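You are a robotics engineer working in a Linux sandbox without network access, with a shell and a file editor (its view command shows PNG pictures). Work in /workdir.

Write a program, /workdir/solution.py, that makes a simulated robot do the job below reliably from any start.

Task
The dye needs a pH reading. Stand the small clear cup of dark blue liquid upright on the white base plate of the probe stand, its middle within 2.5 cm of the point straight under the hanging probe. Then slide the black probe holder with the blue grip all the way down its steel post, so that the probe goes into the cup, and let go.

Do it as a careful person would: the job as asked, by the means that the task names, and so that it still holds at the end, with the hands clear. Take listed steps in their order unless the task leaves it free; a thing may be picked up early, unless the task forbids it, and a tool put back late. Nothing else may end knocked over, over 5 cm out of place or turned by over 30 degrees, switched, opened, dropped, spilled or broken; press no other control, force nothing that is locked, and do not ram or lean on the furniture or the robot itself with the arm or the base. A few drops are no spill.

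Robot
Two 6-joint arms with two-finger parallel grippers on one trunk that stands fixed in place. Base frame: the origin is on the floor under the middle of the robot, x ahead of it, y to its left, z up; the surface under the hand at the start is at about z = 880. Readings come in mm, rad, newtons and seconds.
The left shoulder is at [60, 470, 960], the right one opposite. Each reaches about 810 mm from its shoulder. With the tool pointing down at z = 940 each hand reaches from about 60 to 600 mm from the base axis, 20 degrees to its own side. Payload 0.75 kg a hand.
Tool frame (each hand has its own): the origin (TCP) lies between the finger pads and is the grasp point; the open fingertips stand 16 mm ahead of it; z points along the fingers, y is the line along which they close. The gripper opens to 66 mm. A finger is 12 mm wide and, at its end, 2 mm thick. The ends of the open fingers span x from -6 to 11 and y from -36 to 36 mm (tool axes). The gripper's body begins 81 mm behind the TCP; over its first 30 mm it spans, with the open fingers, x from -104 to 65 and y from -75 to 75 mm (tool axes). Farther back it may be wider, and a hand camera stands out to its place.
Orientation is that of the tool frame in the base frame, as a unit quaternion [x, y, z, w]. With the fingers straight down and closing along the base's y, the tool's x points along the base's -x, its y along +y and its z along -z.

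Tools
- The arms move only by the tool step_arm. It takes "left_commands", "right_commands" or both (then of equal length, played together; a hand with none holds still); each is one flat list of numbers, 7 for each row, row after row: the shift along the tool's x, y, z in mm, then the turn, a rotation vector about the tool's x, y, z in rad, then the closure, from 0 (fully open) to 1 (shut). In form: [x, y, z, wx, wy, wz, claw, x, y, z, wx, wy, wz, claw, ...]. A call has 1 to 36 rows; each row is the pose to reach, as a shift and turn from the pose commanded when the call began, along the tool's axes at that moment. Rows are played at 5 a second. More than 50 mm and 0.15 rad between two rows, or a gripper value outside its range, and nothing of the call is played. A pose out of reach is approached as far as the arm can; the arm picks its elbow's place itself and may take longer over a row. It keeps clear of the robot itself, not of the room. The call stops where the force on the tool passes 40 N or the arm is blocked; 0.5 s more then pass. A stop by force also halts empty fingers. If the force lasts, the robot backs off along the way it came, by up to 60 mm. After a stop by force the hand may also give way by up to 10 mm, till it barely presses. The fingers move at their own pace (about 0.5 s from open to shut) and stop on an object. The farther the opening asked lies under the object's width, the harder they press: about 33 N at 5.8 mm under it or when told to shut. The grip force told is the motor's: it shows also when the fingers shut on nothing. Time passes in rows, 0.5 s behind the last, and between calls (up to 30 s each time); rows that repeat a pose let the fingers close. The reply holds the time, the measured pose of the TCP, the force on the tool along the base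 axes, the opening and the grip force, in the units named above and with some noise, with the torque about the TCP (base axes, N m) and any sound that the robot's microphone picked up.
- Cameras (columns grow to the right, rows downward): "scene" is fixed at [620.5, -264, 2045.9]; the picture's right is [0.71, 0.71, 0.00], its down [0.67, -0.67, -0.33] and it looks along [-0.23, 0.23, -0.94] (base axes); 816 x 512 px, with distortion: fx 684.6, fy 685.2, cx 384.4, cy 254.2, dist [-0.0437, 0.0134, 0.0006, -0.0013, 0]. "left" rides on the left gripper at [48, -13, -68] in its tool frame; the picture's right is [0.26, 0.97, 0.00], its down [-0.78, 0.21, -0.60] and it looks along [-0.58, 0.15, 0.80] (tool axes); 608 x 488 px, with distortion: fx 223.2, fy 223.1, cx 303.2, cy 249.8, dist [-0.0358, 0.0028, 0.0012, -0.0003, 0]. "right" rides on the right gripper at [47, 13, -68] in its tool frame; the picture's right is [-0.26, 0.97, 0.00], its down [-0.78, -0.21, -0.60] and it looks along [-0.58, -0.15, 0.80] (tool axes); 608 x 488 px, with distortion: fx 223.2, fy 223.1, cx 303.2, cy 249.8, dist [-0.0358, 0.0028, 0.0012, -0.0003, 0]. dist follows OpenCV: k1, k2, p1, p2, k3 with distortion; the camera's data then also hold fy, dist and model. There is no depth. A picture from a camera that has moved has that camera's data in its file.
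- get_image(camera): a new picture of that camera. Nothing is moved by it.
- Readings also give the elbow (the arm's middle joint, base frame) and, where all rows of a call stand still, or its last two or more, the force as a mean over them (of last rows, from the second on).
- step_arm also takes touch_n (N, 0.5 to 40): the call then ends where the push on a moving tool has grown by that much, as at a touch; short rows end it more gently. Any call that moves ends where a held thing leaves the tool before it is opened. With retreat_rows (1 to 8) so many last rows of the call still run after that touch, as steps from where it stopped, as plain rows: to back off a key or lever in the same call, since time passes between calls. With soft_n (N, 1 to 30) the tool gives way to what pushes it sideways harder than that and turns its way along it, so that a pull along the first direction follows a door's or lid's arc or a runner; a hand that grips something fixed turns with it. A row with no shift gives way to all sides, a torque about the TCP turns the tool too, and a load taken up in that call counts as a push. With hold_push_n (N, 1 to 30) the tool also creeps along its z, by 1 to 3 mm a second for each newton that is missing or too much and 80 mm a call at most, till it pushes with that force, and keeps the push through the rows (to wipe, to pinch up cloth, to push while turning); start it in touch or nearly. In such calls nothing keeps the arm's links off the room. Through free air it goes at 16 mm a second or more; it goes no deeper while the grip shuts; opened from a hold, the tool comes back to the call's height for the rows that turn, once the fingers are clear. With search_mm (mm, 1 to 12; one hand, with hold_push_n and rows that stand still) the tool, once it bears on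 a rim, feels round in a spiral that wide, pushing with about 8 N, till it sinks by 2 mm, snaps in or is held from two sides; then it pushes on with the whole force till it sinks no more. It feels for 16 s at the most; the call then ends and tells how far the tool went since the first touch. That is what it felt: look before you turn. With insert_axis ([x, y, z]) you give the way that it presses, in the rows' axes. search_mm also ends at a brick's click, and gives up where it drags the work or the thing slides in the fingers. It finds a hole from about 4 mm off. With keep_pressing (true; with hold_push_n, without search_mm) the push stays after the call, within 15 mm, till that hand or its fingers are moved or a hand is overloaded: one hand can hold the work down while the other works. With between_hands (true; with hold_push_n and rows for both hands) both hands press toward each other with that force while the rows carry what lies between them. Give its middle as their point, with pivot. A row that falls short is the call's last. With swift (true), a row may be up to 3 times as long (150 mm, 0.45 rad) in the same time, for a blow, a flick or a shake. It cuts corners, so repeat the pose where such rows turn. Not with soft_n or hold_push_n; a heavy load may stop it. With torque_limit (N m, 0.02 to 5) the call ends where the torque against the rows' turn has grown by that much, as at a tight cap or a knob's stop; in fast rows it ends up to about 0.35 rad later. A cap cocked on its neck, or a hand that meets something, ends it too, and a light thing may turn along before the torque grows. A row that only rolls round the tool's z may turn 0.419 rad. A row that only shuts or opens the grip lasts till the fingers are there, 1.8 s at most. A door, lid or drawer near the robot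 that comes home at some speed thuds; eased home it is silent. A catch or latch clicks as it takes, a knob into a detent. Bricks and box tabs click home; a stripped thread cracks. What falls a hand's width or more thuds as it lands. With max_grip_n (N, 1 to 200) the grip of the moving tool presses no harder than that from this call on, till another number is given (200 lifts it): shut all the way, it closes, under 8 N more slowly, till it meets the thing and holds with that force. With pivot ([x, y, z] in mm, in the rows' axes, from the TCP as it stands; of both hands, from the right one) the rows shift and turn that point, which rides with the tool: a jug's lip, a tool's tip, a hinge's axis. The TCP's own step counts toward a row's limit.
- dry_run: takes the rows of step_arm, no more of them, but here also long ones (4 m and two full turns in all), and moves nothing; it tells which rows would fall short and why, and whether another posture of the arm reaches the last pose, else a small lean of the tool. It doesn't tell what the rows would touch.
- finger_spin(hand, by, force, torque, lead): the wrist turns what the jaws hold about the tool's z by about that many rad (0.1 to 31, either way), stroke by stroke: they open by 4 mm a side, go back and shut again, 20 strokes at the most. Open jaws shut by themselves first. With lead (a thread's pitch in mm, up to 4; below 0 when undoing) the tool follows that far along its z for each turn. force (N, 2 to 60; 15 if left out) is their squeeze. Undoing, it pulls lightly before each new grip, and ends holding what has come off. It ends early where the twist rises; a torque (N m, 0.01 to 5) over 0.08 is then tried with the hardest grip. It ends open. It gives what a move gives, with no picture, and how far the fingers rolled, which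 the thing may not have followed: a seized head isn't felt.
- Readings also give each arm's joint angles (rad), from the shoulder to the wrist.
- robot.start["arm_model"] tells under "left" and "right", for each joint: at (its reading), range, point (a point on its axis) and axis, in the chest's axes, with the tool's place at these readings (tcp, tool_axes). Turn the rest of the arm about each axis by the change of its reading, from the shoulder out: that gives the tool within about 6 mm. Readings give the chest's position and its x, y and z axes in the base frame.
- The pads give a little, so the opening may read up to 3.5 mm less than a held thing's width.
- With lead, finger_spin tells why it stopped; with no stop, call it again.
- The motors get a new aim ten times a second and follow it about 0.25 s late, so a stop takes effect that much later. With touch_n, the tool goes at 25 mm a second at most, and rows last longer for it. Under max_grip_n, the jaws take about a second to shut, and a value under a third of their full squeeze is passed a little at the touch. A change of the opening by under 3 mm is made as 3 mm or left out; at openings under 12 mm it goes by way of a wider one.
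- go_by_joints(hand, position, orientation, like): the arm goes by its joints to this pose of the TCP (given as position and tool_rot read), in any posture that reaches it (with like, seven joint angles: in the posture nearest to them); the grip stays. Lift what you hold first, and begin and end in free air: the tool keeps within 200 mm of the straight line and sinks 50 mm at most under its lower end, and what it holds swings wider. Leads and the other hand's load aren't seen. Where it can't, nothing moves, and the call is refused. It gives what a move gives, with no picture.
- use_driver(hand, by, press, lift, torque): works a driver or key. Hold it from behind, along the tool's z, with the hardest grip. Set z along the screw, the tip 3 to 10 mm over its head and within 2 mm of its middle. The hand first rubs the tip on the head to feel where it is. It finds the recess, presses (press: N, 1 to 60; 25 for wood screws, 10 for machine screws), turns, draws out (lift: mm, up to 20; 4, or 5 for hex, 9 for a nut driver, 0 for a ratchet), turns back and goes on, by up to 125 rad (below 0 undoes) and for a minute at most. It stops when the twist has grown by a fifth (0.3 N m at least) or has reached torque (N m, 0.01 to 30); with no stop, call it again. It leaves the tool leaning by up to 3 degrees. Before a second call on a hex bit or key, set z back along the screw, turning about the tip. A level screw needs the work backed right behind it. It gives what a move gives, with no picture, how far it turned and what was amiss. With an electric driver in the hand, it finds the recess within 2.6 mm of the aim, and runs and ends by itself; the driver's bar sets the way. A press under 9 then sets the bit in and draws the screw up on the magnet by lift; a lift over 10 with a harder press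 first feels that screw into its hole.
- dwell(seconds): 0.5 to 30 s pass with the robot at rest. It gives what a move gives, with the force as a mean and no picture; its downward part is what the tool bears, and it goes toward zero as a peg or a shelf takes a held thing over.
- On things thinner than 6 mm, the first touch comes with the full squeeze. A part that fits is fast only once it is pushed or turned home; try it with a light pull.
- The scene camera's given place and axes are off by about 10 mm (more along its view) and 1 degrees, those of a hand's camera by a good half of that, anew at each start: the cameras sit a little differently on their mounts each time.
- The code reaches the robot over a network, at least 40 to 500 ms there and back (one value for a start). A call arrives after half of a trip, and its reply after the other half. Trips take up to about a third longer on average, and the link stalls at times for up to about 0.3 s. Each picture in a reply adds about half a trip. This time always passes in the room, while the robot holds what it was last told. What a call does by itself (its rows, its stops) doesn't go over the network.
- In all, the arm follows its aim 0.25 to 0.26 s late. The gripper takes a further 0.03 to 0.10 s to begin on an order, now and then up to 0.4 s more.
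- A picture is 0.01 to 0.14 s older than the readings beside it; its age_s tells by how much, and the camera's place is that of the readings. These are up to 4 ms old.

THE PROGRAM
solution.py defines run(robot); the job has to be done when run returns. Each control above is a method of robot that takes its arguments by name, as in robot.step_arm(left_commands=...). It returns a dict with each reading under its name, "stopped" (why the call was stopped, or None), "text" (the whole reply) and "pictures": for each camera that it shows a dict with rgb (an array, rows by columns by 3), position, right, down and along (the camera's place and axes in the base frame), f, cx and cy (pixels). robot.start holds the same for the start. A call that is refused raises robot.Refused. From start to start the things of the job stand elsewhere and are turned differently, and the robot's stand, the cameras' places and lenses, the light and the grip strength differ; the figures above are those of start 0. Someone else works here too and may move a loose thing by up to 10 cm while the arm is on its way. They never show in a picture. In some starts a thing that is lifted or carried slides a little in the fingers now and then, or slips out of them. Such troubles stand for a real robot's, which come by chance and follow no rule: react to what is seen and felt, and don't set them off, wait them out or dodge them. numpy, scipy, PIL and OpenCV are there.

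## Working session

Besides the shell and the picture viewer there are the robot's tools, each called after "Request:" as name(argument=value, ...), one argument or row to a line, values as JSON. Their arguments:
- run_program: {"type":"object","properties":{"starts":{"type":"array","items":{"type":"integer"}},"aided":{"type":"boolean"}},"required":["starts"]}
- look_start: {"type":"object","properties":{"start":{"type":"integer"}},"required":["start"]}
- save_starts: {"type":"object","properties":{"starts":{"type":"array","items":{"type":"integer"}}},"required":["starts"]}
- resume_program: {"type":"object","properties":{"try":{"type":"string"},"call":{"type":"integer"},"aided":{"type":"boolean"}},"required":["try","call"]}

Start 0 reads:
t: 0.0
left_position: [300.3, 470.0, 1158.1]
left_tool_rot: [-0.002, 1.0, 0.0, -0.003]
left_contact_force: [0.6, -0.4, -0.5]
left_torque: [-0.02, -0.05, -0.02]
left_width: 66.0
left_grip_force: 0.0
left_joint angles: [0.0, -0.337, 0.0, 1.585, 0.0, 1.901, 0.002]
left_elbow: [17.0, 469.9, 1263.1]
right_position: [300.5, -469.5, 1158.5]
right_tool_rot: [0.001, 1.0, 0.001, -0.003]
right_contact_force: [0.2, 0.4, -1.3]
right_torque: [0.0, -0.05, -0.01]
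right_width: 66.0
right_grip_force: 0.1
right_joint angles: [0.0, -0.337, 0.0, 1.583, 0.002, 1.901, 0.003]
right_elbow: [16.9, -469.8, 1262.9]
chest position: [-0.0, 0.1, 960.0]
chest axes: [[1.0, 0.0, 0.0], [0.0, 1.0, 0.0], [0.0, 0.0, 1.0]]
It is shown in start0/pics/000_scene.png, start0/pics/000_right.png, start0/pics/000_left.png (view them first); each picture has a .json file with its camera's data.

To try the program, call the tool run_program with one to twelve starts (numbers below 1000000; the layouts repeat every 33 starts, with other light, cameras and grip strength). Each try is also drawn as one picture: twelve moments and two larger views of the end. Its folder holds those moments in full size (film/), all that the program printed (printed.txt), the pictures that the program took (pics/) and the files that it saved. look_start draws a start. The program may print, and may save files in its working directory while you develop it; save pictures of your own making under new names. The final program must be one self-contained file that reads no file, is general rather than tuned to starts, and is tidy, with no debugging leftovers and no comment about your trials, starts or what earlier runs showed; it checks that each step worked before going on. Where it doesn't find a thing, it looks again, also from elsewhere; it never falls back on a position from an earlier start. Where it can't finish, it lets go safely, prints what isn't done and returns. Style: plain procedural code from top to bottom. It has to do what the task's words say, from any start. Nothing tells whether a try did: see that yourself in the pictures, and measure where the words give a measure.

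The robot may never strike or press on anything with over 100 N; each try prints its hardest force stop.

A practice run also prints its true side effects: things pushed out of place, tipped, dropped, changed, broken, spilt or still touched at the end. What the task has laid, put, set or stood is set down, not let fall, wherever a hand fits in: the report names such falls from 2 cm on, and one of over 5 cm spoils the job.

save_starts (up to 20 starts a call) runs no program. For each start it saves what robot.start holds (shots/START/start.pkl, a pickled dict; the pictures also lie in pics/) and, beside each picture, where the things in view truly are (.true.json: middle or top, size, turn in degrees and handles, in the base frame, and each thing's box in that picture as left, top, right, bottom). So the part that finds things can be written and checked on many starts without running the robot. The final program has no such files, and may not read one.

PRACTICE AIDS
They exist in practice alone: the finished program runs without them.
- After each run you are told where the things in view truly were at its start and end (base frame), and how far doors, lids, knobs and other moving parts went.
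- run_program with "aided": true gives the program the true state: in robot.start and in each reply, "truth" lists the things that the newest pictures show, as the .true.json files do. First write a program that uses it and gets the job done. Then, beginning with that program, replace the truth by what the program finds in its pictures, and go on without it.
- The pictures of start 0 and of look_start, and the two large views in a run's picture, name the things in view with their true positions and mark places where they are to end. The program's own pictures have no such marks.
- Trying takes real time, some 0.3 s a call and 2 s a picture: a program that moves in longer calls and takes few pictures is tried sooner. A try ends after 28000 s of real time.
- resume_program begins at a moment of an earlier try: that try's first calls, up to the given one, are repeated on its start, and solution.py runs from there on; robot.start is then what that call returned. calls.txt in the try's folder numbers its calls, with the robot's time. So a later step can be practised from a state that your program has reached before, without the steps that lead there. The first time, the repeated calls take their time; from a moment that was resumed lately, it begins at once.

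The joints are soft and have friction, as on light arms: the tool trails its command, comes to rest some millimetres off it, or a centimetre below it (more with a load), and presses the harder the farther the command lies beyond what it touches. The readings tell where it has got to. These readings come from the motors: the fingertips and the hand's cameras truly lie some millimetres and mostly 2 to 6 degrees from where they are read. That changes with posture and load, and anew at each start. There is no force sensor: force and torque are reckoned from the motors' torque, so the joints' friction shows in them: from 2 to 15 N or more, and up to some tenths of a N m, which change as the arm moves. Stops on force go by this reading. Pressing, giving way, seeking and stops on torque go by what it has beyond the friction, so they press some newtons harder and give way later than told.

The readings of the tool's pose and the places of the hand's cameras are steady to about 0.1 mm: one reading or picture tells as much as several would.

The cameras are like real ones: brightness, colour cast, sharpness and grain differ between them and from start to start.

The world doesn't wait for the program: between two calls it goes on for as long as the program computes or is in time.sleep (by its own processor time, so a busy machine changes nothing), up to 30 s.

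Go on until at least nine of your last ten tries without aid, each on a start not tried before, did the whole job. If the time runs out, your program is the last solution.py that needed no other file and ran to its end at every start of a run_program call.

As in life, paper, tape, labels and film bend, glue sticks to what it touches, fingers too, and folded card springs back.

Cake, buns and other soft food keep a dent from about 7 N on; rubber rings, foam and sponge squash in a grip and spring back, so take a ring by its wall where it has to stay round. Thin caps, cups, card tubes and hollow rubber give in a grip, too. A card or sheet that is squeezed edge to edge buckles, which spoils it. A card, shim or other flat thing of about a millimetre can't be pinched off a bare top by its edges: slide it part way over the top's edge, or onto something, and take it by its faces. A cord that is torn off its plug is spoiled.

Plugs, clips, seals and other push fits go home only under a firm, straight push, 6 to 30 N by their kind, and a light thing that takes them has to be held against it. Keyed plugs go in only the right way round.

```bash
cd /workdir; ls -laR . | head -50; cat start0/pics/*.json
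```

```text
.:
total 16
drwxr-xr-x  4 agent agent 4096 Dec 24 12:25 .
drwxr-xr-x 22 root  root  4096 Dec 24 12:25 ..
drwxr-xr-x  2 agent agent 4096 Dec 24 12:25 pics
drwxr-xr-x  3 agent agent 4096 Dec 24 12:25 start0

./pics:
total 8
drwxr-xr-x 2 agent agent 4096 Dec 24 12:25 .
drwxr-xr-x 4 agent agent 4096 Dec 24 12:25 ..

./start0:
total 12
drwxr-xr-x 3 agent agent 4096 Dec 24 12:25 .
drwxr-xr-x 4 agent agent 4096 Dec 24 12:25 ..
drwxr-xr-x 2 agent agent 4096 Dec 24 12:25 pics

./start0/pics:
total 1364
drwxr-xr-x 2 agent agent   4096 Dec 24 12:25 .
drwxr-xr-x 3 agent agent   4096 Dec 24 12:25 ..
-rw-r--r-- 1 agent agent    274 Jan  1  1970 000_left.json
-rw-r--r-- 1 agent agent 435728 Jan  1  1970 000_left.png
-rw-r--r-- 1 agent agent    274 Jan  1  1970 000_right.json
-rw-r--r-- 1 agent agent 422582 Jan  1  1970 000_right.png
-rw-r--r-- 1 agent agent    275 Jan  1  1970 000_scene.json
-rw-r--r-- 1 agent agent 509992 Jan  1  1970 000_scene.png
{"position": [253.4, 455.6, 1225.9], "right": [-0.2605, 0.9654, 0.0012], "down": [0.7789, 0.2094, 0.591], "along": [0.5704, 0.1549, -0.8066], "f": 223.2, "cx": 303.2, "cy": 249.8, "fy": 223.1, "dist": [-0.0358, 0.0028, 0.0012, -0.0003, 0], "model": "radial", "age_s": 0.021}{"position": [253.0, -456.8, 1227.4], "right": [0.2576, 0.9662, -0.0], "down": [0.779, -0.2076, 0.5917], "along": [0.5717, -0.1525, -0.8062], "f": 223.2, "cx": 303.2, "cy": 249.8, "fy": 223.1, "dist": [-0.0358, 0.0028, 0.0012, -0.0003, 0], "model": "radial", "age_s": 0.037}{"position": [620.5, -264.0, 2045.9], "right": [0.7064, 0.7078, 0.0], "down": [0.6685, -0.6671, -0.3287], "along": [-0.2326, 0.2322, -0.9444], "f": 684.6, "cx": 384.4, "cy": 254.2, "fy": 685.2, "dist": [-0.0437, 0.0134, 0.0006, -0.0013, 0], "model": "radial", "age_s": 0.034}
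```

View /workdir/start0/pics/000_scene.png

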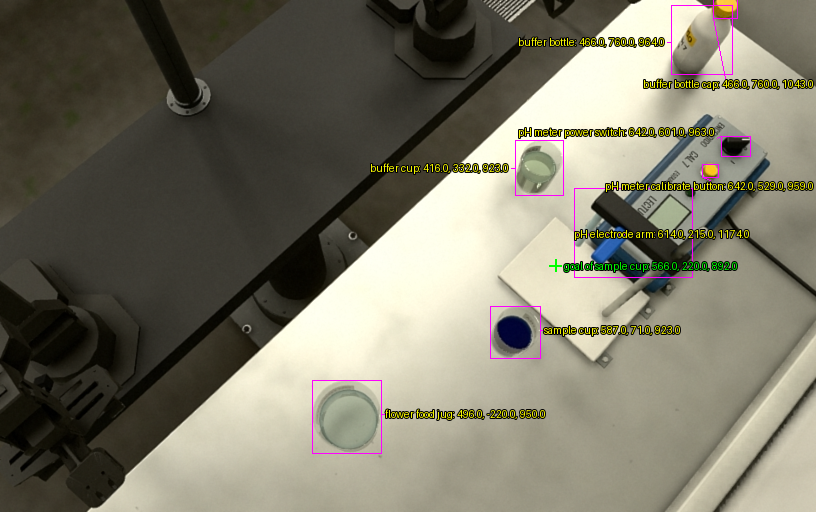

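View /workdir/start0/pics/000_right.png

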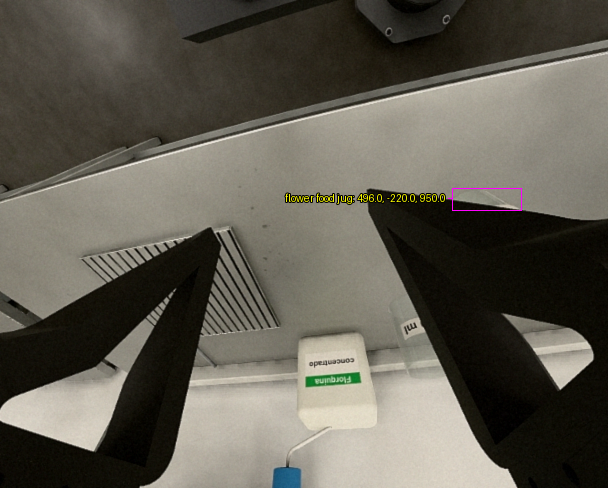

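View /workdir/start0/pics/000_left.png

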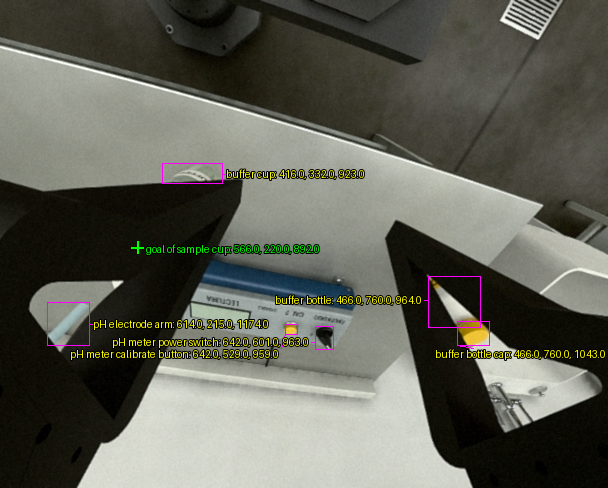

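Request:
save_starts(
  starts=[0,1,2,3,4,5,6,7,8,9,10,11,12,13,14,15,16,17,18,19],
)

```text
shots/0: start.pkl, pics/000_scene.true.json, pics/000_right.true.json, pics/000_left.true.json
shots/1: start.pkl, pics/000_scene.true.json, pics/000_right.true.json, pics/000_left.true.json
shots/2: start.pkl, pics/000_scene.true.json, pics/000_right.true.json, pics/000_left.true.json
shots/3: start.pkl, pics/000_scene.true.json, pics/000_right.true.json, pics/000_left.true.json
shots/4: start.pkl, pics/000_scene.true.json, pics/000_right.true.json, pics/000_left.true.json
shots/5: start.pkl, pics/000_scene.true.json, pics/000_right.true.json, pics/000_left.true.json
shots/6: start.pkl, pics/000_scene.true.json, pics/000_right.true.json, pics/000_left.true.json
shots/7: start.pkl, pics/000_scene.true.json, pics/000_right.true.json, pics/000_left.true.json
shots/8: start.pkl, pics/000_scene.true.json, pics/000_right.true.json, pics/000_left.true.json
shots/9: start.pkl, pics/000_scene.true.json, pics/000_right.true.json, pics/000_left.true.json
shots/10: start.pkl, pics/000_scene.true.json, pics/000_right.true.json, pics/000_left.true.json
shots/11: start.pkl, pics/000_scene.true.json, pics/000_right.true.json, pics/000_left.true.json
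shots/12: start.pkl, pics/000_scene.true.json, pics/000_right.true.json, pics/000_left.true.json
shots/13: start.pkl, pics/000_scene.true.json, pics/000_right.true.json, pics/000_left.true.json
shots/14: start.pkl, pics/000_scene.true.json, pics/000_right.true.json, pics/000_left.true.json
shots/15: start.pkl, pics/000_scene.true.json, pics/000_right.true.json, pics/000_left.true.json
shots/16: start.pkl, pics/000_scene.true.json, pics/000_right.true.json, pics/000_left.true.json
shots/17: start.pkl, pics/000_scene.true.json, pics/000_right.true.json, pics/000_left.true.json
shots/18: start.pkl, pics/000_scene.true.json, pics/000_right.true.json, pics/000_left.true.json
shots/19: start.pkl, pics/000_scene.true.json, pics/000_right.true.json, pics/000_left.true.json
```

```bash
cd /workdir; ls -R shots/0; cat shots/0/pics/000_scene.true.json; echo; python3 -c "
import pickle
d=pickle.load(open('shots/0/start.pkl','rb'))
for k,v in d.items():
    if k=='pictures':
        for c,p in v.items(): print(c,{a:(b if a!='rgb' else b.shape) for a,b in p.items()})
    else: print(k,repr(v))
"; python3 -V; pip list 2>/dev/null; nproc; free -g
```

```text
shots/0:
pics
start.pkl

shots/0/pics:
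000_left.json
000_left.png
000_left.true.json
000_right.json
000_right.png
000_right.true.json
000_scene.json
000_scene.png
000_scene.true.json
{"time_s": 0.0, "things": [{"name": "sample cup", "centre": [587.0, 71.0, 923.0], "size": [72.0, 70.0, 85.0], "yaw": 140.0, "tilt": 0, "foot_top_z": [880.0, 965.0], "box": [490, 306, 540, 358]}, {"name": "pH meter stand", "top": [566.0, 220.0, 892.0], "size": [84.0, 84.0], "yaw": -90.0}, {"name": "pH electrode arm", "centre": [614.0, 215.0, 1174.0], "handles": [[606.0, 170.0, 1182.0]], "moves": "slides", "axis": [0.0, 0.0, -1.0], "now": 0.0, "shut_open": [0.0, 122.0], "box": [574, 188, 692, 277]}, {"name": "buffer cup", "centre": [416.0, 332.0, 923.0], "size": [72.0, 70.0, 85.0], "yaw": -90.0, "tilt": 0, "foot_top_z": [880.0, 965.0], "box": [515, 140, 563, 195]}, {"name": "buffer bottle cap", "centre": [466.0, 760.0, 1043.0], "size": [38.0, 38.0, 16.0], "yaw": -90.0, "tilt": 0, "foot_top_z": [1035.0, 1051.0], "box": [713, -5, 737, 18]}, {"name": "flower food jug", "centre": [496.0, -220.0, 950.0], "size": [100.0, 98.0, 140.0], "yaw": -90.0, "tilt": 0, "foot_top_z": [880.0, 1020.0], "box": [312, 380, 381, 453]}, {"name": "buffer bottle", "centre": [466.0, 760.0, 964.0], "size": [68.0, 68.0, 168.0], "yaw": -90.0, "tilt": 0, "foot_top_z": [880.0, 1048.0], "box": [671, 5, 732, 74]}, {"name": "pH meter calibrate button", "centre": [642.0, 529.0, 959.0], "handles": [[642.0, 529.0, 964.0]], "moves": "slides", "axis": [0.0, 0.0, -1.0], "now": -0.0, "shut_open": [0.0, 4.0], "box": [702, 164, 718, 177]}, {"name": "pH meter power switch", "centre": [642.0, 601.0, 963.0], "handles": [[642.0, 601.0, 970.0]], "moves": "turns", "axis": [0.0, 0.0, -1.0], "pivot": [642.0, 601.0, 950.0], "now": 0.0, "shut_open": [0.0, 90.0], "box": [721, 136, 750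, 156]}]}
stopped None
text 't: 0.0\nleft_position: [300.3, 470.0, 1158.1]\nleft_tool_rot: [-0.002, 1.0, 0.0, -0.003]\nleft_contact_force: [0.6, -0.4, -0.5]\nleft_torque: [-0.02, -0.05, -0.02]\nleft_width: 66.0\nleft_grip_force: 0.0\nleft_joint angles: [0.0, -0.337, 0.0, 1.585, 0.0, 1.901, 0.002]\nleft_elbow: [17.0, 469.9, 1263.1]\nright_position: [300.5, -469.5, 1158.5]\nright_tool_rot: [0.001, 1.0, 0.001, -0.003]\nright_contact_force: [0.2, 0.4, -1.3]\nright_torque: [0.0, -0.05, -0.01]\nright_width: 66.0\nright_grip_force: 0.1\nright_joint angles: [0.0, -0.337, 0.0, 1.583, 0.002, 1.901, 0.003]\nright_elbow: [16.9, -469.8, 1262.9]\nchest position: [-0.0, 0.1, 960.0]\nchest axes: [[1.0, 0.0, 0.0], [0.0, 1.0, 0.0], [0.0, 0.0, 1.0]]'
t 0.0
left_position [300.3, 470.0, 1158.1]
left_tool_rot [-0.002, 1.0, 0.0, -0.003]
left_contact_force [0.6, -0.4, -0.5]
left_torque [-0.02, -0.05, -0.02]
left_width 66.0
left_grip_force 0.0
left_joint angles [0.0, -0.337, 0.0, 1.585, 0.0, 1.901, 0.002]
left_elbow [17.0, 469.9, 1263.1]
right_position [300.5, -469.5, 1158.5]
right_tool_rot [0.001, 1.0, 0.001, -0.003]
right_contact_force [0.2, 0.4, -1.3]
right_torque [0.0, -0.05, -0.01]
right_width 66.0
right_grip_force 0.1
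right_joint angles [0.0, -0.337, 0.0, 1.583, 0.002, 1.901, 0.003]
right_elbow [16.9, -469.8, 1262.9]
chest position [-0.0, 0.1, 960.0]
chest axes [[1.0, 0.0, 0.0], [0.0, 1.0, 0.0], [0.0, 0.0, 1.0]]
scene {'position': array([ 620.5, -264. , 2045.9]), 'right': array([0.7064, 0.7078, 0.    ]), 'down': array([ 0.6685, -0.6671, -0.3287]), 'along': array([-0.2326,  0.2322, -0.9444]), 'f': 684.6, 'cx': 384.4, 'cy': 254.2, 'fy': 685.2, 'dist': array([-0.0437,  0.0134,  0.0006, -0.0013,  0.    ]), 'model': 'radial', 'age_s': 0.034, 'rgb': (512, 816, 3)}
right {'position': array([ 253. , -456.8, 1227.4]), 'right': array([ 0.2576,  0.9662, -0.    ]), 'down': array([ 0.779 , -0.2076,  0.5917]), 'along': array([ 0.5717, -0.1525, -0.8062]), 'f': 223.2, 'cx': 303.2, 'cy': 249.8, 'fy': 223.1, 'dist': array([-0.0358,  0.0028,  0.0012, -0.0003,  0.    ]), 'model': 'radial', 'age_s': 0.037, 'rgb': (488, 608, 3)}
left {'position': array([ 253.4,  455.6, 1225.9]), 'right': array([-0.2605,  0.9654,  0.0012]), 'down': array([0.7789, 0.2094, 0.591 ]), 'along': array([ 0.5704,  0.1549, -0.8066]), 'f': 223.2, 'cx': 303.2, 'cy': 249.8, 'fy': 223.1, 'dist': array([-0.0358,  0.0028,  0.0012, -0.0003,  0.    ]), 'model': 'radial', 'age_s': 0.021, 'rgb': (488, 608, 3)}
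arm_model {'left': {'at': [-0.00052, -0.33667, 0.0, 1.58511, 0.00035, 1.90031, 0.00244], 'range': [[-3.05433, 3.05433], [-1.81514, 1.22173], [0.0, 0.0], [0.03491, 3.10669], [-3.05433, 3.05433], [-1.8326, 2.19911], [-3.05433, 3.05433]], 'point': [[60.0, 470.0, -48.0], [60.0, 470.0, 0.0], [60.0, 470.0, 0.0], [17.1, 470.0, 302.8], [206.8, 470.1, 366.2], [301.6, 470.1, 397.9], [300.9, 470.1, 293.2]], 'axis': [[0.0, 0.0, -1.0], [-0.0006, 1.0, 0.0], [0.0, 0.0, 0.0], [-0.0006, 1.0, 0.0], [-0.9485, -0.0005, -0.3169], [-0.0005, 1.0, -0.0003], [0.0071, 0.0003, 1.0]], 'slides': [False, False, False, False, False, False, False], 'tcp': [300.3, 470.1, 198.2], 'tool_axes': [[-1.0, -0.0036, 0.0063], [-0.0036, 1.0, -0.0003], [-0.0063, -0.0003, -1.0]]}, 'right': {'at': [0.0007, -0.33598, 0.0, 1.58301, 0.00209, 1.90101, 0.00297], 'range': [[-3.05433, 3.05433], [-1.81514, 1.22173], [0.0, 0.0], [0.03491, 3.10669], [-3.05433, 3.05433], [-1.8326, 2.19911], [-3.05433, 3.05433]], 'point': [[60.0, -470.0, -48.1], [60.0, -470.0, 0.0], [60.0, -470.0, 0.0], [17.3, -470.0, 302.9], [206.9, -469.9, 366.5], [301.7, -469.8, 398.3], [301.0, -469.6, 293.6]], 'axis': [[0.0, 0.0, 1.0], [-0.0006, 1.0, 0.0], [0.0, 0.0, 0.0], [-0.0006, 1.0, 0.0], [0.948, 0.0006, 0.3182], [-0.0013, 1.0, 0.002], [-0.0064, 0.002, -1.0]], 'slides': [False, False, False, False, False, False, False], 'tcp': [300.5, -469.5, 198.6], 'tool_axes': [[-1.0, 0.0025, 0.0056], [0.0025, 1.0, 0.002], [-0.0056, 0.002, -1.0]]}}
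Python 3.13.15
2
               total        used        free      shared  buff/cache   available
Mem:               3           0           3           0           0           3
Swap:              0           0           0
```

Request:
save_starts(
  starts=[20,21,22,23,24,25,26,27,28,29,30,31,32],
)

```text
shots/20: start.pkl, pics/000_scene.true.json, pics/000_right.true.json, pics/000_left.true.json
shots/21: start.pkl, pics/000_scene.true.json, pics/000_right.true.json, pics/000_left.true.json
shots/22: start.pkl, pics/000_scene.true.json, pics/000_right.true.json, pics/000_left.true.json
shots/23: start.pkl, pics/000_scene.true.json, pics/000_right.true.json, pics/000_left.true.json
shots/24: start.pkl, pics/000_scene.true.json, pics/000_right.true.json, pics/000_left.true.json
shots/25: start.pkl, pics/000_scene.true.json, pics/000_right.true.json, pics/000_left.true.json
shots/26: start.pkl, pics/000_scene.true.json, pics/000_right.true.json, pics/000_left.true.json
shots/27: start.pkl, pics/000_scene.true.json, pics/000_right.true.json, pics/000_left.true.json
shots/28: start.pkl, pics/000_scene.true.json, pics/000_right.true.json, pics/000_left.true.json
shots/29: start.pkl, pics/000_scene.true.json, pics/000_right.true.json, pics/000_left.true.json
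shots/30: start.pkl, pics/000_scene.true.json, pics/000_right.true.json, pics/000_left.true.json
shots/31: start.pkl, pics/000_scene.true.json, pics/000_right.true.json, pics/000_left.true.json
shots/32: start.pkl, pics/000_scene.true.json, pics/000_right.true.json, pics/000_left.true.json
```

```bash
cd /workdir; cat > tab.py <<'E'
import json,pickle,numpy as np
for s in range(33):
    d=pickle.load(open(f'shots/{s}/start.pkl','rb'))
    T={}
    for c in ('scene','left','right'):
        for t in json.load(open(f'shots/{s}/pics/000_{c}.true.json'))['things']: T[t['name']]=t
    g=lambda n,k='centre': T.get(n,{}).get(k)
    p=d['pictures']['scene']
    print(s,'cup',g('sample cup'),g('sample cup','size'),'goal',g('pH meter stand','top'),g('pH meter stand','yaw'),'arm',g('pH electrode arm'),g('pH electrode arm','handles'),g('pH electrode arm','shut_open'))
    print('    buf',g('buffer cup'),'jug',g('flower food jug'),'bot',g('buffer bottle'),'btn',g('pH meter calibrate button'),[n for n in T if n not in('sample cup','pH meter stand','pH electrode arm','buffer cup','flower food jug','buffer bottle','buffer bottle cap','pH meter calibrate button','pH meter power switch')],'cam',p['position'],p['along'],p['f'],d['left_position'])
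E
python3 tab.py
python3 -c "
from PIL import Image
for k in range(3):
    im=Image.new('RGB',(816*3//1,512*4))
    for i in range(12):
        s=k*12+i
        if s<33: im.paste(Image.open(f'shots/{s}/pics/000_scene.png'),((i%3)*816,(i//3)*512))
    im.resize((1836,1536)).save(f'pics/mont{k}.png')
"
```

```text
0 cup [587.0, 71.0, 923.0] [72.0, 70.0, 85.0] goal [566.0, 220.0, 892.0] -90.0 arm [614.0, 215.0, 1174.0] [[606.0, 170.0, 1182.0]] [0.0, 122.0]
    buf [416.0, 332.0, 923.0] jug [496.0, -220.0, 950.0] bot [466.0, 760.0, 964.0] btn [642.0, 529.0, 959.0] [] cam [ 620.5 -264.  2045.9] [-0.2326  0.2322 -0.9444] 684.6 [300.3, 470.0, 1158.1]
1 cup [408.0, 133.0, 923.0] [72.0, 70.0, 85.0] goal [566.0, 170.0, 892.0] -90.0 arm [614.0, 165.0, 1174.0] [[606.0, 120.0, 1182.0]] [0.0, 122.0]
    buf [416.0, 413.0, 923.0] jug [496.0, -270.0, 950.0] bot [466.0, 710.0, 964.0] btn [642.0, 479.0, 959.0] [] cam [ 648.7 -148.5 2025.5] [-0.3032  0.0633 -0.9508] 684.6 [300.3, 470.2, 1158.4]
2 cup [482.0, -63.0, 923.0] [72.0, 70.0, 85.0] goal [566.0, 170.0, 892.0] -90.0 arm [614.0, 165.0, 1174.0] [[606.0, 120.0, 1182.0]] [0.0, 122.0]
    buf [483.0, 370.0, 923.0] jug [496.0, -270.0, 950.0] bot [466.0, 710.0, 964.0] btn [642.0, 479.0, 959.0] [] cam [  89.8    9.2 2020.2] [ 0.4259  0.0251 -0.9044] 684.6 [300.6, 469.8, 1158.1]
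3 cup [513.0, -34.0, 923.0] [72.0, 70.0, 85.0] goal [566.0, 120.0, 892.0] -90.0 arm [614.0, 115.0, 1174.0] [[606.0, 70.0, 1182.0]] [0.0, 122.0]
    buf [504.0, 320.0, 923.0] jug [496.0, -320.0, 950.0] bot [466.0, 660.0, 964.0] btn [642.0, 429.0, 959.0] [] cam [ 346.1  -18.5 2079.3] [ 0.1267  0.0777 -0.9889] 684.6 [300.1, 469.6, 1158.1]
4 cup [426.0, -195.0, 923.0] [72.0, 70.0, 85.0] goal [566.0, 120.0, 892.0] -90.0 arm [614.0, 115.0, 1174.0] [[606.0, 70.0, 1182.0]] [0.0, 122.0]
    buf [416.0, 193.0, 923.0] jug [496.0, -320.0, 950.0] bot [466.0, 660.0, 964.0] btn [642.0, 429.0, 959.0] [] cam [ 372.3 -209.9 2052.5] [ 0.0599  0.2104 -0.9758] 684.6 [300.4, 470.6, 1157.3]
5 cup [568.0, -91.0, 923.0] [72.0, 70.0, 85.0] goal [616.0, 220.0, 892.0] -90.0 arm [664.0, 215.0, 1174.0] [[656.0, 170.0, 1182.0]] [0.0, 122.0]
    buf [510.0, 420.0, 923.0] jug [546.0, -220.0, 950.0] bot [516.0, 760.0, 964.0] btn [692.0, 529.0, 959.0] [] cam [ 429.5 -133.  2091.8] [ 0.0706  0.2161 -0.9738] 684.6 [300.6, 469.9, 1157.9]
6 cup [425.0, -5.0, 923.0] [72.0, 70.0, 85.0] goal [616.0, 220.0, 892.0] -90.0 arm [664.0, 215.0, 1174.0] [[656.0, 170.0, 1182.0]] [0.0, 122.0]
    buf [466.0, 298.0, 923.0] jug [546.0, -220.0, 950.0] bot [516.0, 760.0, 964.0] btn [692.0, 529.0, 959.0] [] cam [ 256.  -291.7 2019.5] [ 0.2079  0.4229 -0.882 ] 668.2 [300.4, 469.7, 1158.2]
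7 cup [399.0, -68.0, 923.0] [72.0, 70.0, 85.0] goal [566.0, 170.0, 892.0] -90.0 arm [614.0, 165.0, 1174.0] [[606.0, 120.0, 1182.0]] [0.0, 122.0]
    buf [416.0, 216.0, 923.0] jug [496.0, -270.0, 950.0] bot [466.0, 710.0, 964.0] btn [642.0, 479.0, 959.0] [] cam [  46.3   92.8 2003.8] [ 0.4328 -0.1131 -0.8944] 632.9 [300.5, 470.2, 1157.6]
8 cup [489.0, 5.0, 923.0] [72.0, 70.0, 85.0] goal [566.0, 170.0, 892.0] -90.0 arm [614.0, 165.0, 1174.0] [[606.0, 120.0, 1182.0]] [0.0, 122.0]
    buf [416.0, 299.0, 923.0] jug [496.0, -270.0, 950.0] bot [466.0, 710.0, 964.0] btn [642.0, 479.0, 959.0] [] cam [ 281.9  142.4 2062.4] [ 0.2101 -0.1156 -0.9708] 684.6 [300.7, 469.6, 1157.9]
9 cup [515.0, 45.0, 923.0] [72.0, 70.0, 85.0] goal [566.0, 220.0, 892.0] -90.0 arm [614.0, 215.0, 1174.0] [[606.0, 170.0, 1182.0]] [0.0, 122.0]
    buf [532.0, 420.0, 923.0] jug [496.0, -220.0, 950.0] bot [466.0, 760.0, 964.0] btn [642.0, 529.0, 959.0] [] cam [ 332.7 -250.4 2047.4] [ 0.1448  0.4021 -0.9041] 684.6 [300.4, 470.5, 1157.9]
10 cup [595.0, -72.0, 923.0] [72.0, 70.0, 85.0] goal [566.0, 120.0, 892.0] -90.0 arm [614.0, 115.0, 1174.0] [[606.0, 70.0, 1182.0]] [0.0, 122.0]
    buf [416.0, 242.0, 923.0] jug [496.0, -320.0, 950.0] bot [466.0, 660.0, 964.0] btn [642.0, 429.0, 959.0] [] cam [ 222.8  109.9 2056.9] [ 0.2916 -0.1133 -0.9498] 684.6 [300.3, 470.4, 1158.3]
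11 cup [533.0, -70.0, 923.0] [72.0, 70.0, 85.0] goal [566.0, 220.0, 892.0] -90.0 arm [614.0, 215.0, 1174.0] [[606.0, 170.0, 1182.0]] [0.0, 122.0]
    buf [508.0, 420.0, 923.0] jug [496.0, -220.0, 950.0] bot [466.0, 760.0, 964.0] btn [642.0, 529.0, 959.0] [] cam [ 549.3 -142.7 2073.7] [-0.088   0.2136 -0.9729] 684.6 [300.3, 470.5, 1158.0]
12 cup [516.0, -3.0, 923.0] [72.0, 70.0, 85.0] goal [566.0, 220.0, 892.0] -90.0 arm [614.0, 215.0, 1174.0] [[606.0, 170.0, 1182.0]] [0.0, 122.0]
    buf [462.0, 420.0, 923.0] jug [496.0, -220.0, 950.0] bot [466.0, 760.0, 964.0] btn [642.0, 529.0, 959.0] [] cam [ 642.3 -301.2 2013.1] [-0.2637  0.2788 -0.9234] 684.6 [300.3, 470.1, 1158.0]
13 cup [458.0, -30.0, 923.0] [72.0, 70.0, 85.0] goal [566.0, 120.0, 892.0] -90.0 arm [614.0, 115.0, 1174.0] [[606.0, 70.0, 1182.0]] [0.0, 122.0]
    buf [333.0, 320.0, 923.0] jug [496.0, -320.0, 950.0] bot [466.0, 660.0, 964.0] btn [642.0, 429.0, 959.0] [] cam [ 317.6 -231.6 2045.7] [ 0.1414  0.3095 -0.9403] 684.6 [300.7, 470.2, 1158.0]
14 cup [444.0, -82.0, 923.0] [72.0, 70.0, 85.0] goal [566.0, 220.0, 892.0] -90.0 arm [614.0, 215.0, 1174.0] [[606.0, 170.0, 1182.0]] [0.0, 122.0]
    buf [416.0, 354.0, 923.0] jug [496.0, -220.0, 950.0] bot [466.0, 760.0, 964.0] btn [642.0, 529.0, 959.0] [] cam [ 257.   153.6 2051.4] [ 0.1991 -0.1285 -0.9715] 684.6 [300.5, 470.2, 1157.9]
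15 cup [399.0, 73.0, 923.0] [72.0, 70.0, 85.0] goal [616.0, 220.0, 892.0] -90.0 arm [664.0, 215.0, 1174.0] [[656.0, 170.0, 1182.0]] [0.0, 122.0]
    buf [413.0, 420.0, 923.0] jug [546.0, -220.0, 950.0] bot [516.0, 760.0, 964.0] btn [692.0, 529.0, 959.0] [] cam [ 708.1 -128.4 2021.6] [-0.3307  0.0777 -0.9405] 684.6 [300.7, 470.5, 1157.8]
16 cup [398.0, -62.0, 923.0] [72.0, 70.0, 85.0] goal [566.0, 120.0, 892.0] -90.0 arm [614.0, 115.0, 1174.0] [[606.0, 70.0, 1182.0]] [0.0, 122.0]
    buf [416.0, 275.0, 923.0] jug [496.0, -320.0, 950.0] bot [466.0, 660.0, 964.0] btn [642.0, 429.0, 959.0] [] cam [ 439.  -188.4 2051.9] [-0.0275  0.2215 -0.9748] 684.6 [299.8, 470.4, 1158.4]
17 cup [383.0, 40.0, 923.0] [72.0, 70.0, 85.0] goal [566.0, 170.0, 892.0] -90.0 arm [614.0, 165.0, 1174.0] [[606.0, 120.0, 1182.0]] [0.0, 122.0]
    buf [340.0, 370.0, 923.0] jug [496.0, -270.0, 950.0] bot [466.0, 710.0, 964.0] btn [642.0, 479.0, 959.0] [] cam [ 428.7 -172.7 2056.1] [-0.0239  0.2798 -0.9598] 684.6 [300.4, 470.2, 1157.9]
18 cup [436.0, 131.0, 923.0] [72.0, 70.0, 85.0] goal [566.0, 170.0, 892.0] -90.0 arm [614.0, 165.0, 1174.0] [[606.0, 120.0, 1182.0]] [0.0, 122.0]
    buf [355.0, 370.0, 923.0] jug [496.0, -270.0, 950.0] bot [466.0, 710.0, 964.0] btn [642.0, 479.0, 959.0] [] cam [ 161.   124.1 2037.4] [ 0.3295 -0.0131 -0.9441] 670.0 [300.3, 470.0, 1158.5]
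19 cup [420.0, 50.0, 923.0] [72.0, 70.0, 85.0] goal [566.0, 220.0, 892.0] -90.0 arm [614.0, 215.0, 1174.0] [[606.0, 170.0, 1182.0]] [0.0, 122.0]
    buf [416.0, 355.0, 923.0] jug [496.0, -220.0, 950.0] bot [466.0, 760.0, 964.0] btn [642.0, 529.0, 959.0] [] cam [ 282.3 -286.4 2020.2] [ 0.1512  0.4477 -0.8813] 684.6 [300.6, 470.8, 1157.8]
20 cup [336.0, -116.0, 923.0] [72.0, 70.0, 85.0] goal [566.0, 170.0, 892.0] -90.0 arm [614.0, 165.0, 1174.0] [[606.0, 120.0, 1182.0]] [0.0, 122.0]
    buf [335.0, 370.0, 923.0] jug [496.0, -270.0, 950.0] bot [466.0, 710.0, 964.0] btn [642.0, 479.0, 959.0] [] cam [  65.8    6.2 2023.1] [ 0.3741 -0.0058 -0.9274] 553.0 [300.3, 470.1, 1158.4]
21 cup [447.0, -11.0, 923.0] [72.0, 70.0, 85.0] goal [566.0, 220.0, 892.0] -90.0 arm [614.0, 215.0, 1174.0] [[606.0, 170.0, 1182.0]] [0.0, 122.0]
    buf [416.0, 450.0, 923.0] jug [496.0, -220.0, 950.0] bot [466.0, 760.0, 964.0] btn [642.0, 529.0, 959.0] [] cam [ 674.7 -239.6 2002.7] [-0.3395  0.2285 -0.9125] 684.6 [300.4, 470.2, 1157.7]
22 cup [531.0, -19.0, 923.0] [72.0, 70.0, 85.0] goal [616.0, 170.0, 892.0] -90.0 arm [664.0, 165.0, 1174.0] [[656.0, 120.0, 1182.0]] [0.0, 122.0]
    buf [466.0, 298.0, 923.0] jug [546.0, -270.0, 950.0] bot [516.0, 710.0, 964.0] btn [692.0, 479.0, 959.0] [] cam [ 399.  -179.2 2077. ] [ 0.1136  0.271  -0.9559] 684.6 [300.6, 470.4, 1157.7]
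23 cup [591.0, -204.0, 923.0] [72.0, 70.0, 85.0] goal [566.0, 120.0, 892.0] -90.0 arm [614.0, 115.0, 1174.0] [[606.0, 70.0, 1182.0]] [0.0, 122.0]
    buf [416.0, 220.0, 923.0] jug [496.0, -320.0, 950.0] bot [466.0, 660.0, 964.0] btn [642.0, 429.0, 959.0] [] cam [ 424.7 -194.7 2074.6] [ 0.0476  0.1926 -0.9801] 684.6 [300.5, 470.0, 1157.7]
24 cup [522.0, -82.0, 923.0] [72.0, 70.0, 85.0] goal [566.0, 170.0, 892.0] -90.0 arm [614.0, 165.0, 1174.0] [[606.0, 120.0, 1182.0]] [0.0, 122.0]
    buf [497.0, 370.0, 923.0] jug [496.0, -270.0, 950.0] bot [466.0, 710.0, 964.0] btn [642.0, 479.0, 959.0] [] cam [ 722.6 -249.5 2012. ] [-0.3923  0.1939 -0.8992] 684.6 [300.3, 469.6, 1158.1]
25 cup [442.0, 62.0, 923.0] [72.0, 70.0, 85.0] goal [566.0, 120.0, 892.0] -90.0 arm [614.0, 115.0, 1174.0] [[606.0, 70.0, 1182.0]] [0.0, 122.0]
    buf [351.0, 320.0, 923.0] jug [496.0, -320.0, 950.0] bot [466.0, 660.0, 964.0] btn [642.0, 429.0, 959.0] [] cam [ 103.8  -50.  2030.7] [ 0.3831  0.1283 -0.9148] 678.3 [300.5, 469.8, 1158.5]
26 cup [581.0, -147.0, 923.0] [72.0, 70.0, 85.0] goal [566.0, 170.0, 892.0] -90.0 arm [614.0, 165.0, 1174.0] [[606.0, 120.0, 1182.0]] [0.0, 122.0]
    buf [484.0, 370.0, 923.0] jug [496.0, -270.0, 950.0] bot [466.0, 710.0, 964.0] btn [642.0, 479.0, 959.0] [] cam [ 413.8 -115.8 2083.3] [ 0.0566  0.1526 -0.9867] 684.6 [300.3, 470.2, 1157.7]
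27 cup [475.0, -167.0, 923.0] [72.0, 70.0, 85.0] goal [566.0, 120.0, 892.0] -90.0 arm [614.0, 115.0, 1174.0] [[606.0, 70.0, 1182.0]] [0.0, 122.0]
    buf [416.0, 229.0, 923.0] jug [496.0, -320.0, 950.0] bot [466.0, 660.0, 964.0] btn [642.0, 429.0, 959.0] [] cam [ 398.  -135.2 2073.3] [ 0.0591  0.1292 -0.9899] 684.6 [300.4, 470.4, 1157.7]
28 cup [376.0, -196.0, 923.0] [72.0, 70.0, 85.0] goal [566.0, 170.0, 892.0] -90.0 arm [614.0, 165.0, 1174.0] [[606.0, 120.0, 1182.0]] [0.0, 122.0]
    buf [416.0, 198.0, 923.0] jug [496.0, -270.0, 950.0] bot [466.0, 710.0, 964.0] btn [642.0, 479.0, 959.0] [] cam [ 191.9   73.1 2052.1] [ 0.2609 -0.1306 -0.9565] 684.6 [300.4, 470.5, 1158.4]
29 cup [454.0, -40.0, 923.0] [72.0, 70.0, 85.0] goal [566.0, 170.0, 892.0] -90.0 arm [614.0, 165.0, 1174.0] [[606.0, 120.0, 1182.0]] [0.0, 122.0]
    buf [416.0, 208.0, 923.0] jug [496.0, -270.0, 950.0] bot [466.0, 710.0, 964.0] btn [642.0, 479.0, 959.0] [] cam [  80.7  -43.9 2017.5] [ 0.4233  0.0609 -0.9039] 613.9 [300.1, 469.7, 1158.5]
30 cup [406.0, -34.0, 923.0] [72.0, 70.0, 85.0] goal [566.0, 170.0, 892.0] -90.0 arm [614.0, 165.0, 1174.0] [[606.0, 120.0, 1182.0]] [0.0, 122.0]
    buf [334.0, 370.0, 923.0] jug [496.0, -270.0, 950.0] bot [466.0, 710.0, 964.0] btn [642.0, 479.0, 959.0] [] cam [ 319.9  -12.  2071.9] [ 0.1058  0.079  -0.9912] 628.4 [300.3, 470.0, 1158.0]
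31 cup [379.0, -105.0, 923.0] [72.0, 70.0, 85.0] goal [566.0, 220.0, 892.0] -90.0 arm [614.0, 215.0, 1174.0] [[606.0, 170.0, 1182.0]] [0.0, 122.0]
    buf [416.0, 248.0, 923.0] jug [496.0, -220.0, 950.0] bot [466.0, 760.0, 964.0] btn [642.0, 529.0, 959.0] [] cam [ 436.6  -65.5 2066.5] [-0.0304  0.1127 -0.9932] 684.6 [300.4, 470.1, 1157.6]
32 cup [485.0, -41.0, 923.0] [72.0, 70.0, 85.0] goal [616.0, 170.0, 892.0] -90.0 arm [664.0, 165.0, 1174.0] [[656.0, 120.0, 1182.0]] [0.0, 122.0]
    buf [466.0, 225.0, 923.0] jug [546.0, -270.0, 950.0] bot [516.0, 710.0, 964.0] btn [692.0, 479.0, 959.0] [] cam [ 373.3 -203.7 2065.8] [ 0.1182  0.2904 -0.9496] 684.6 [300.3, 469.7, 1158.3]
```

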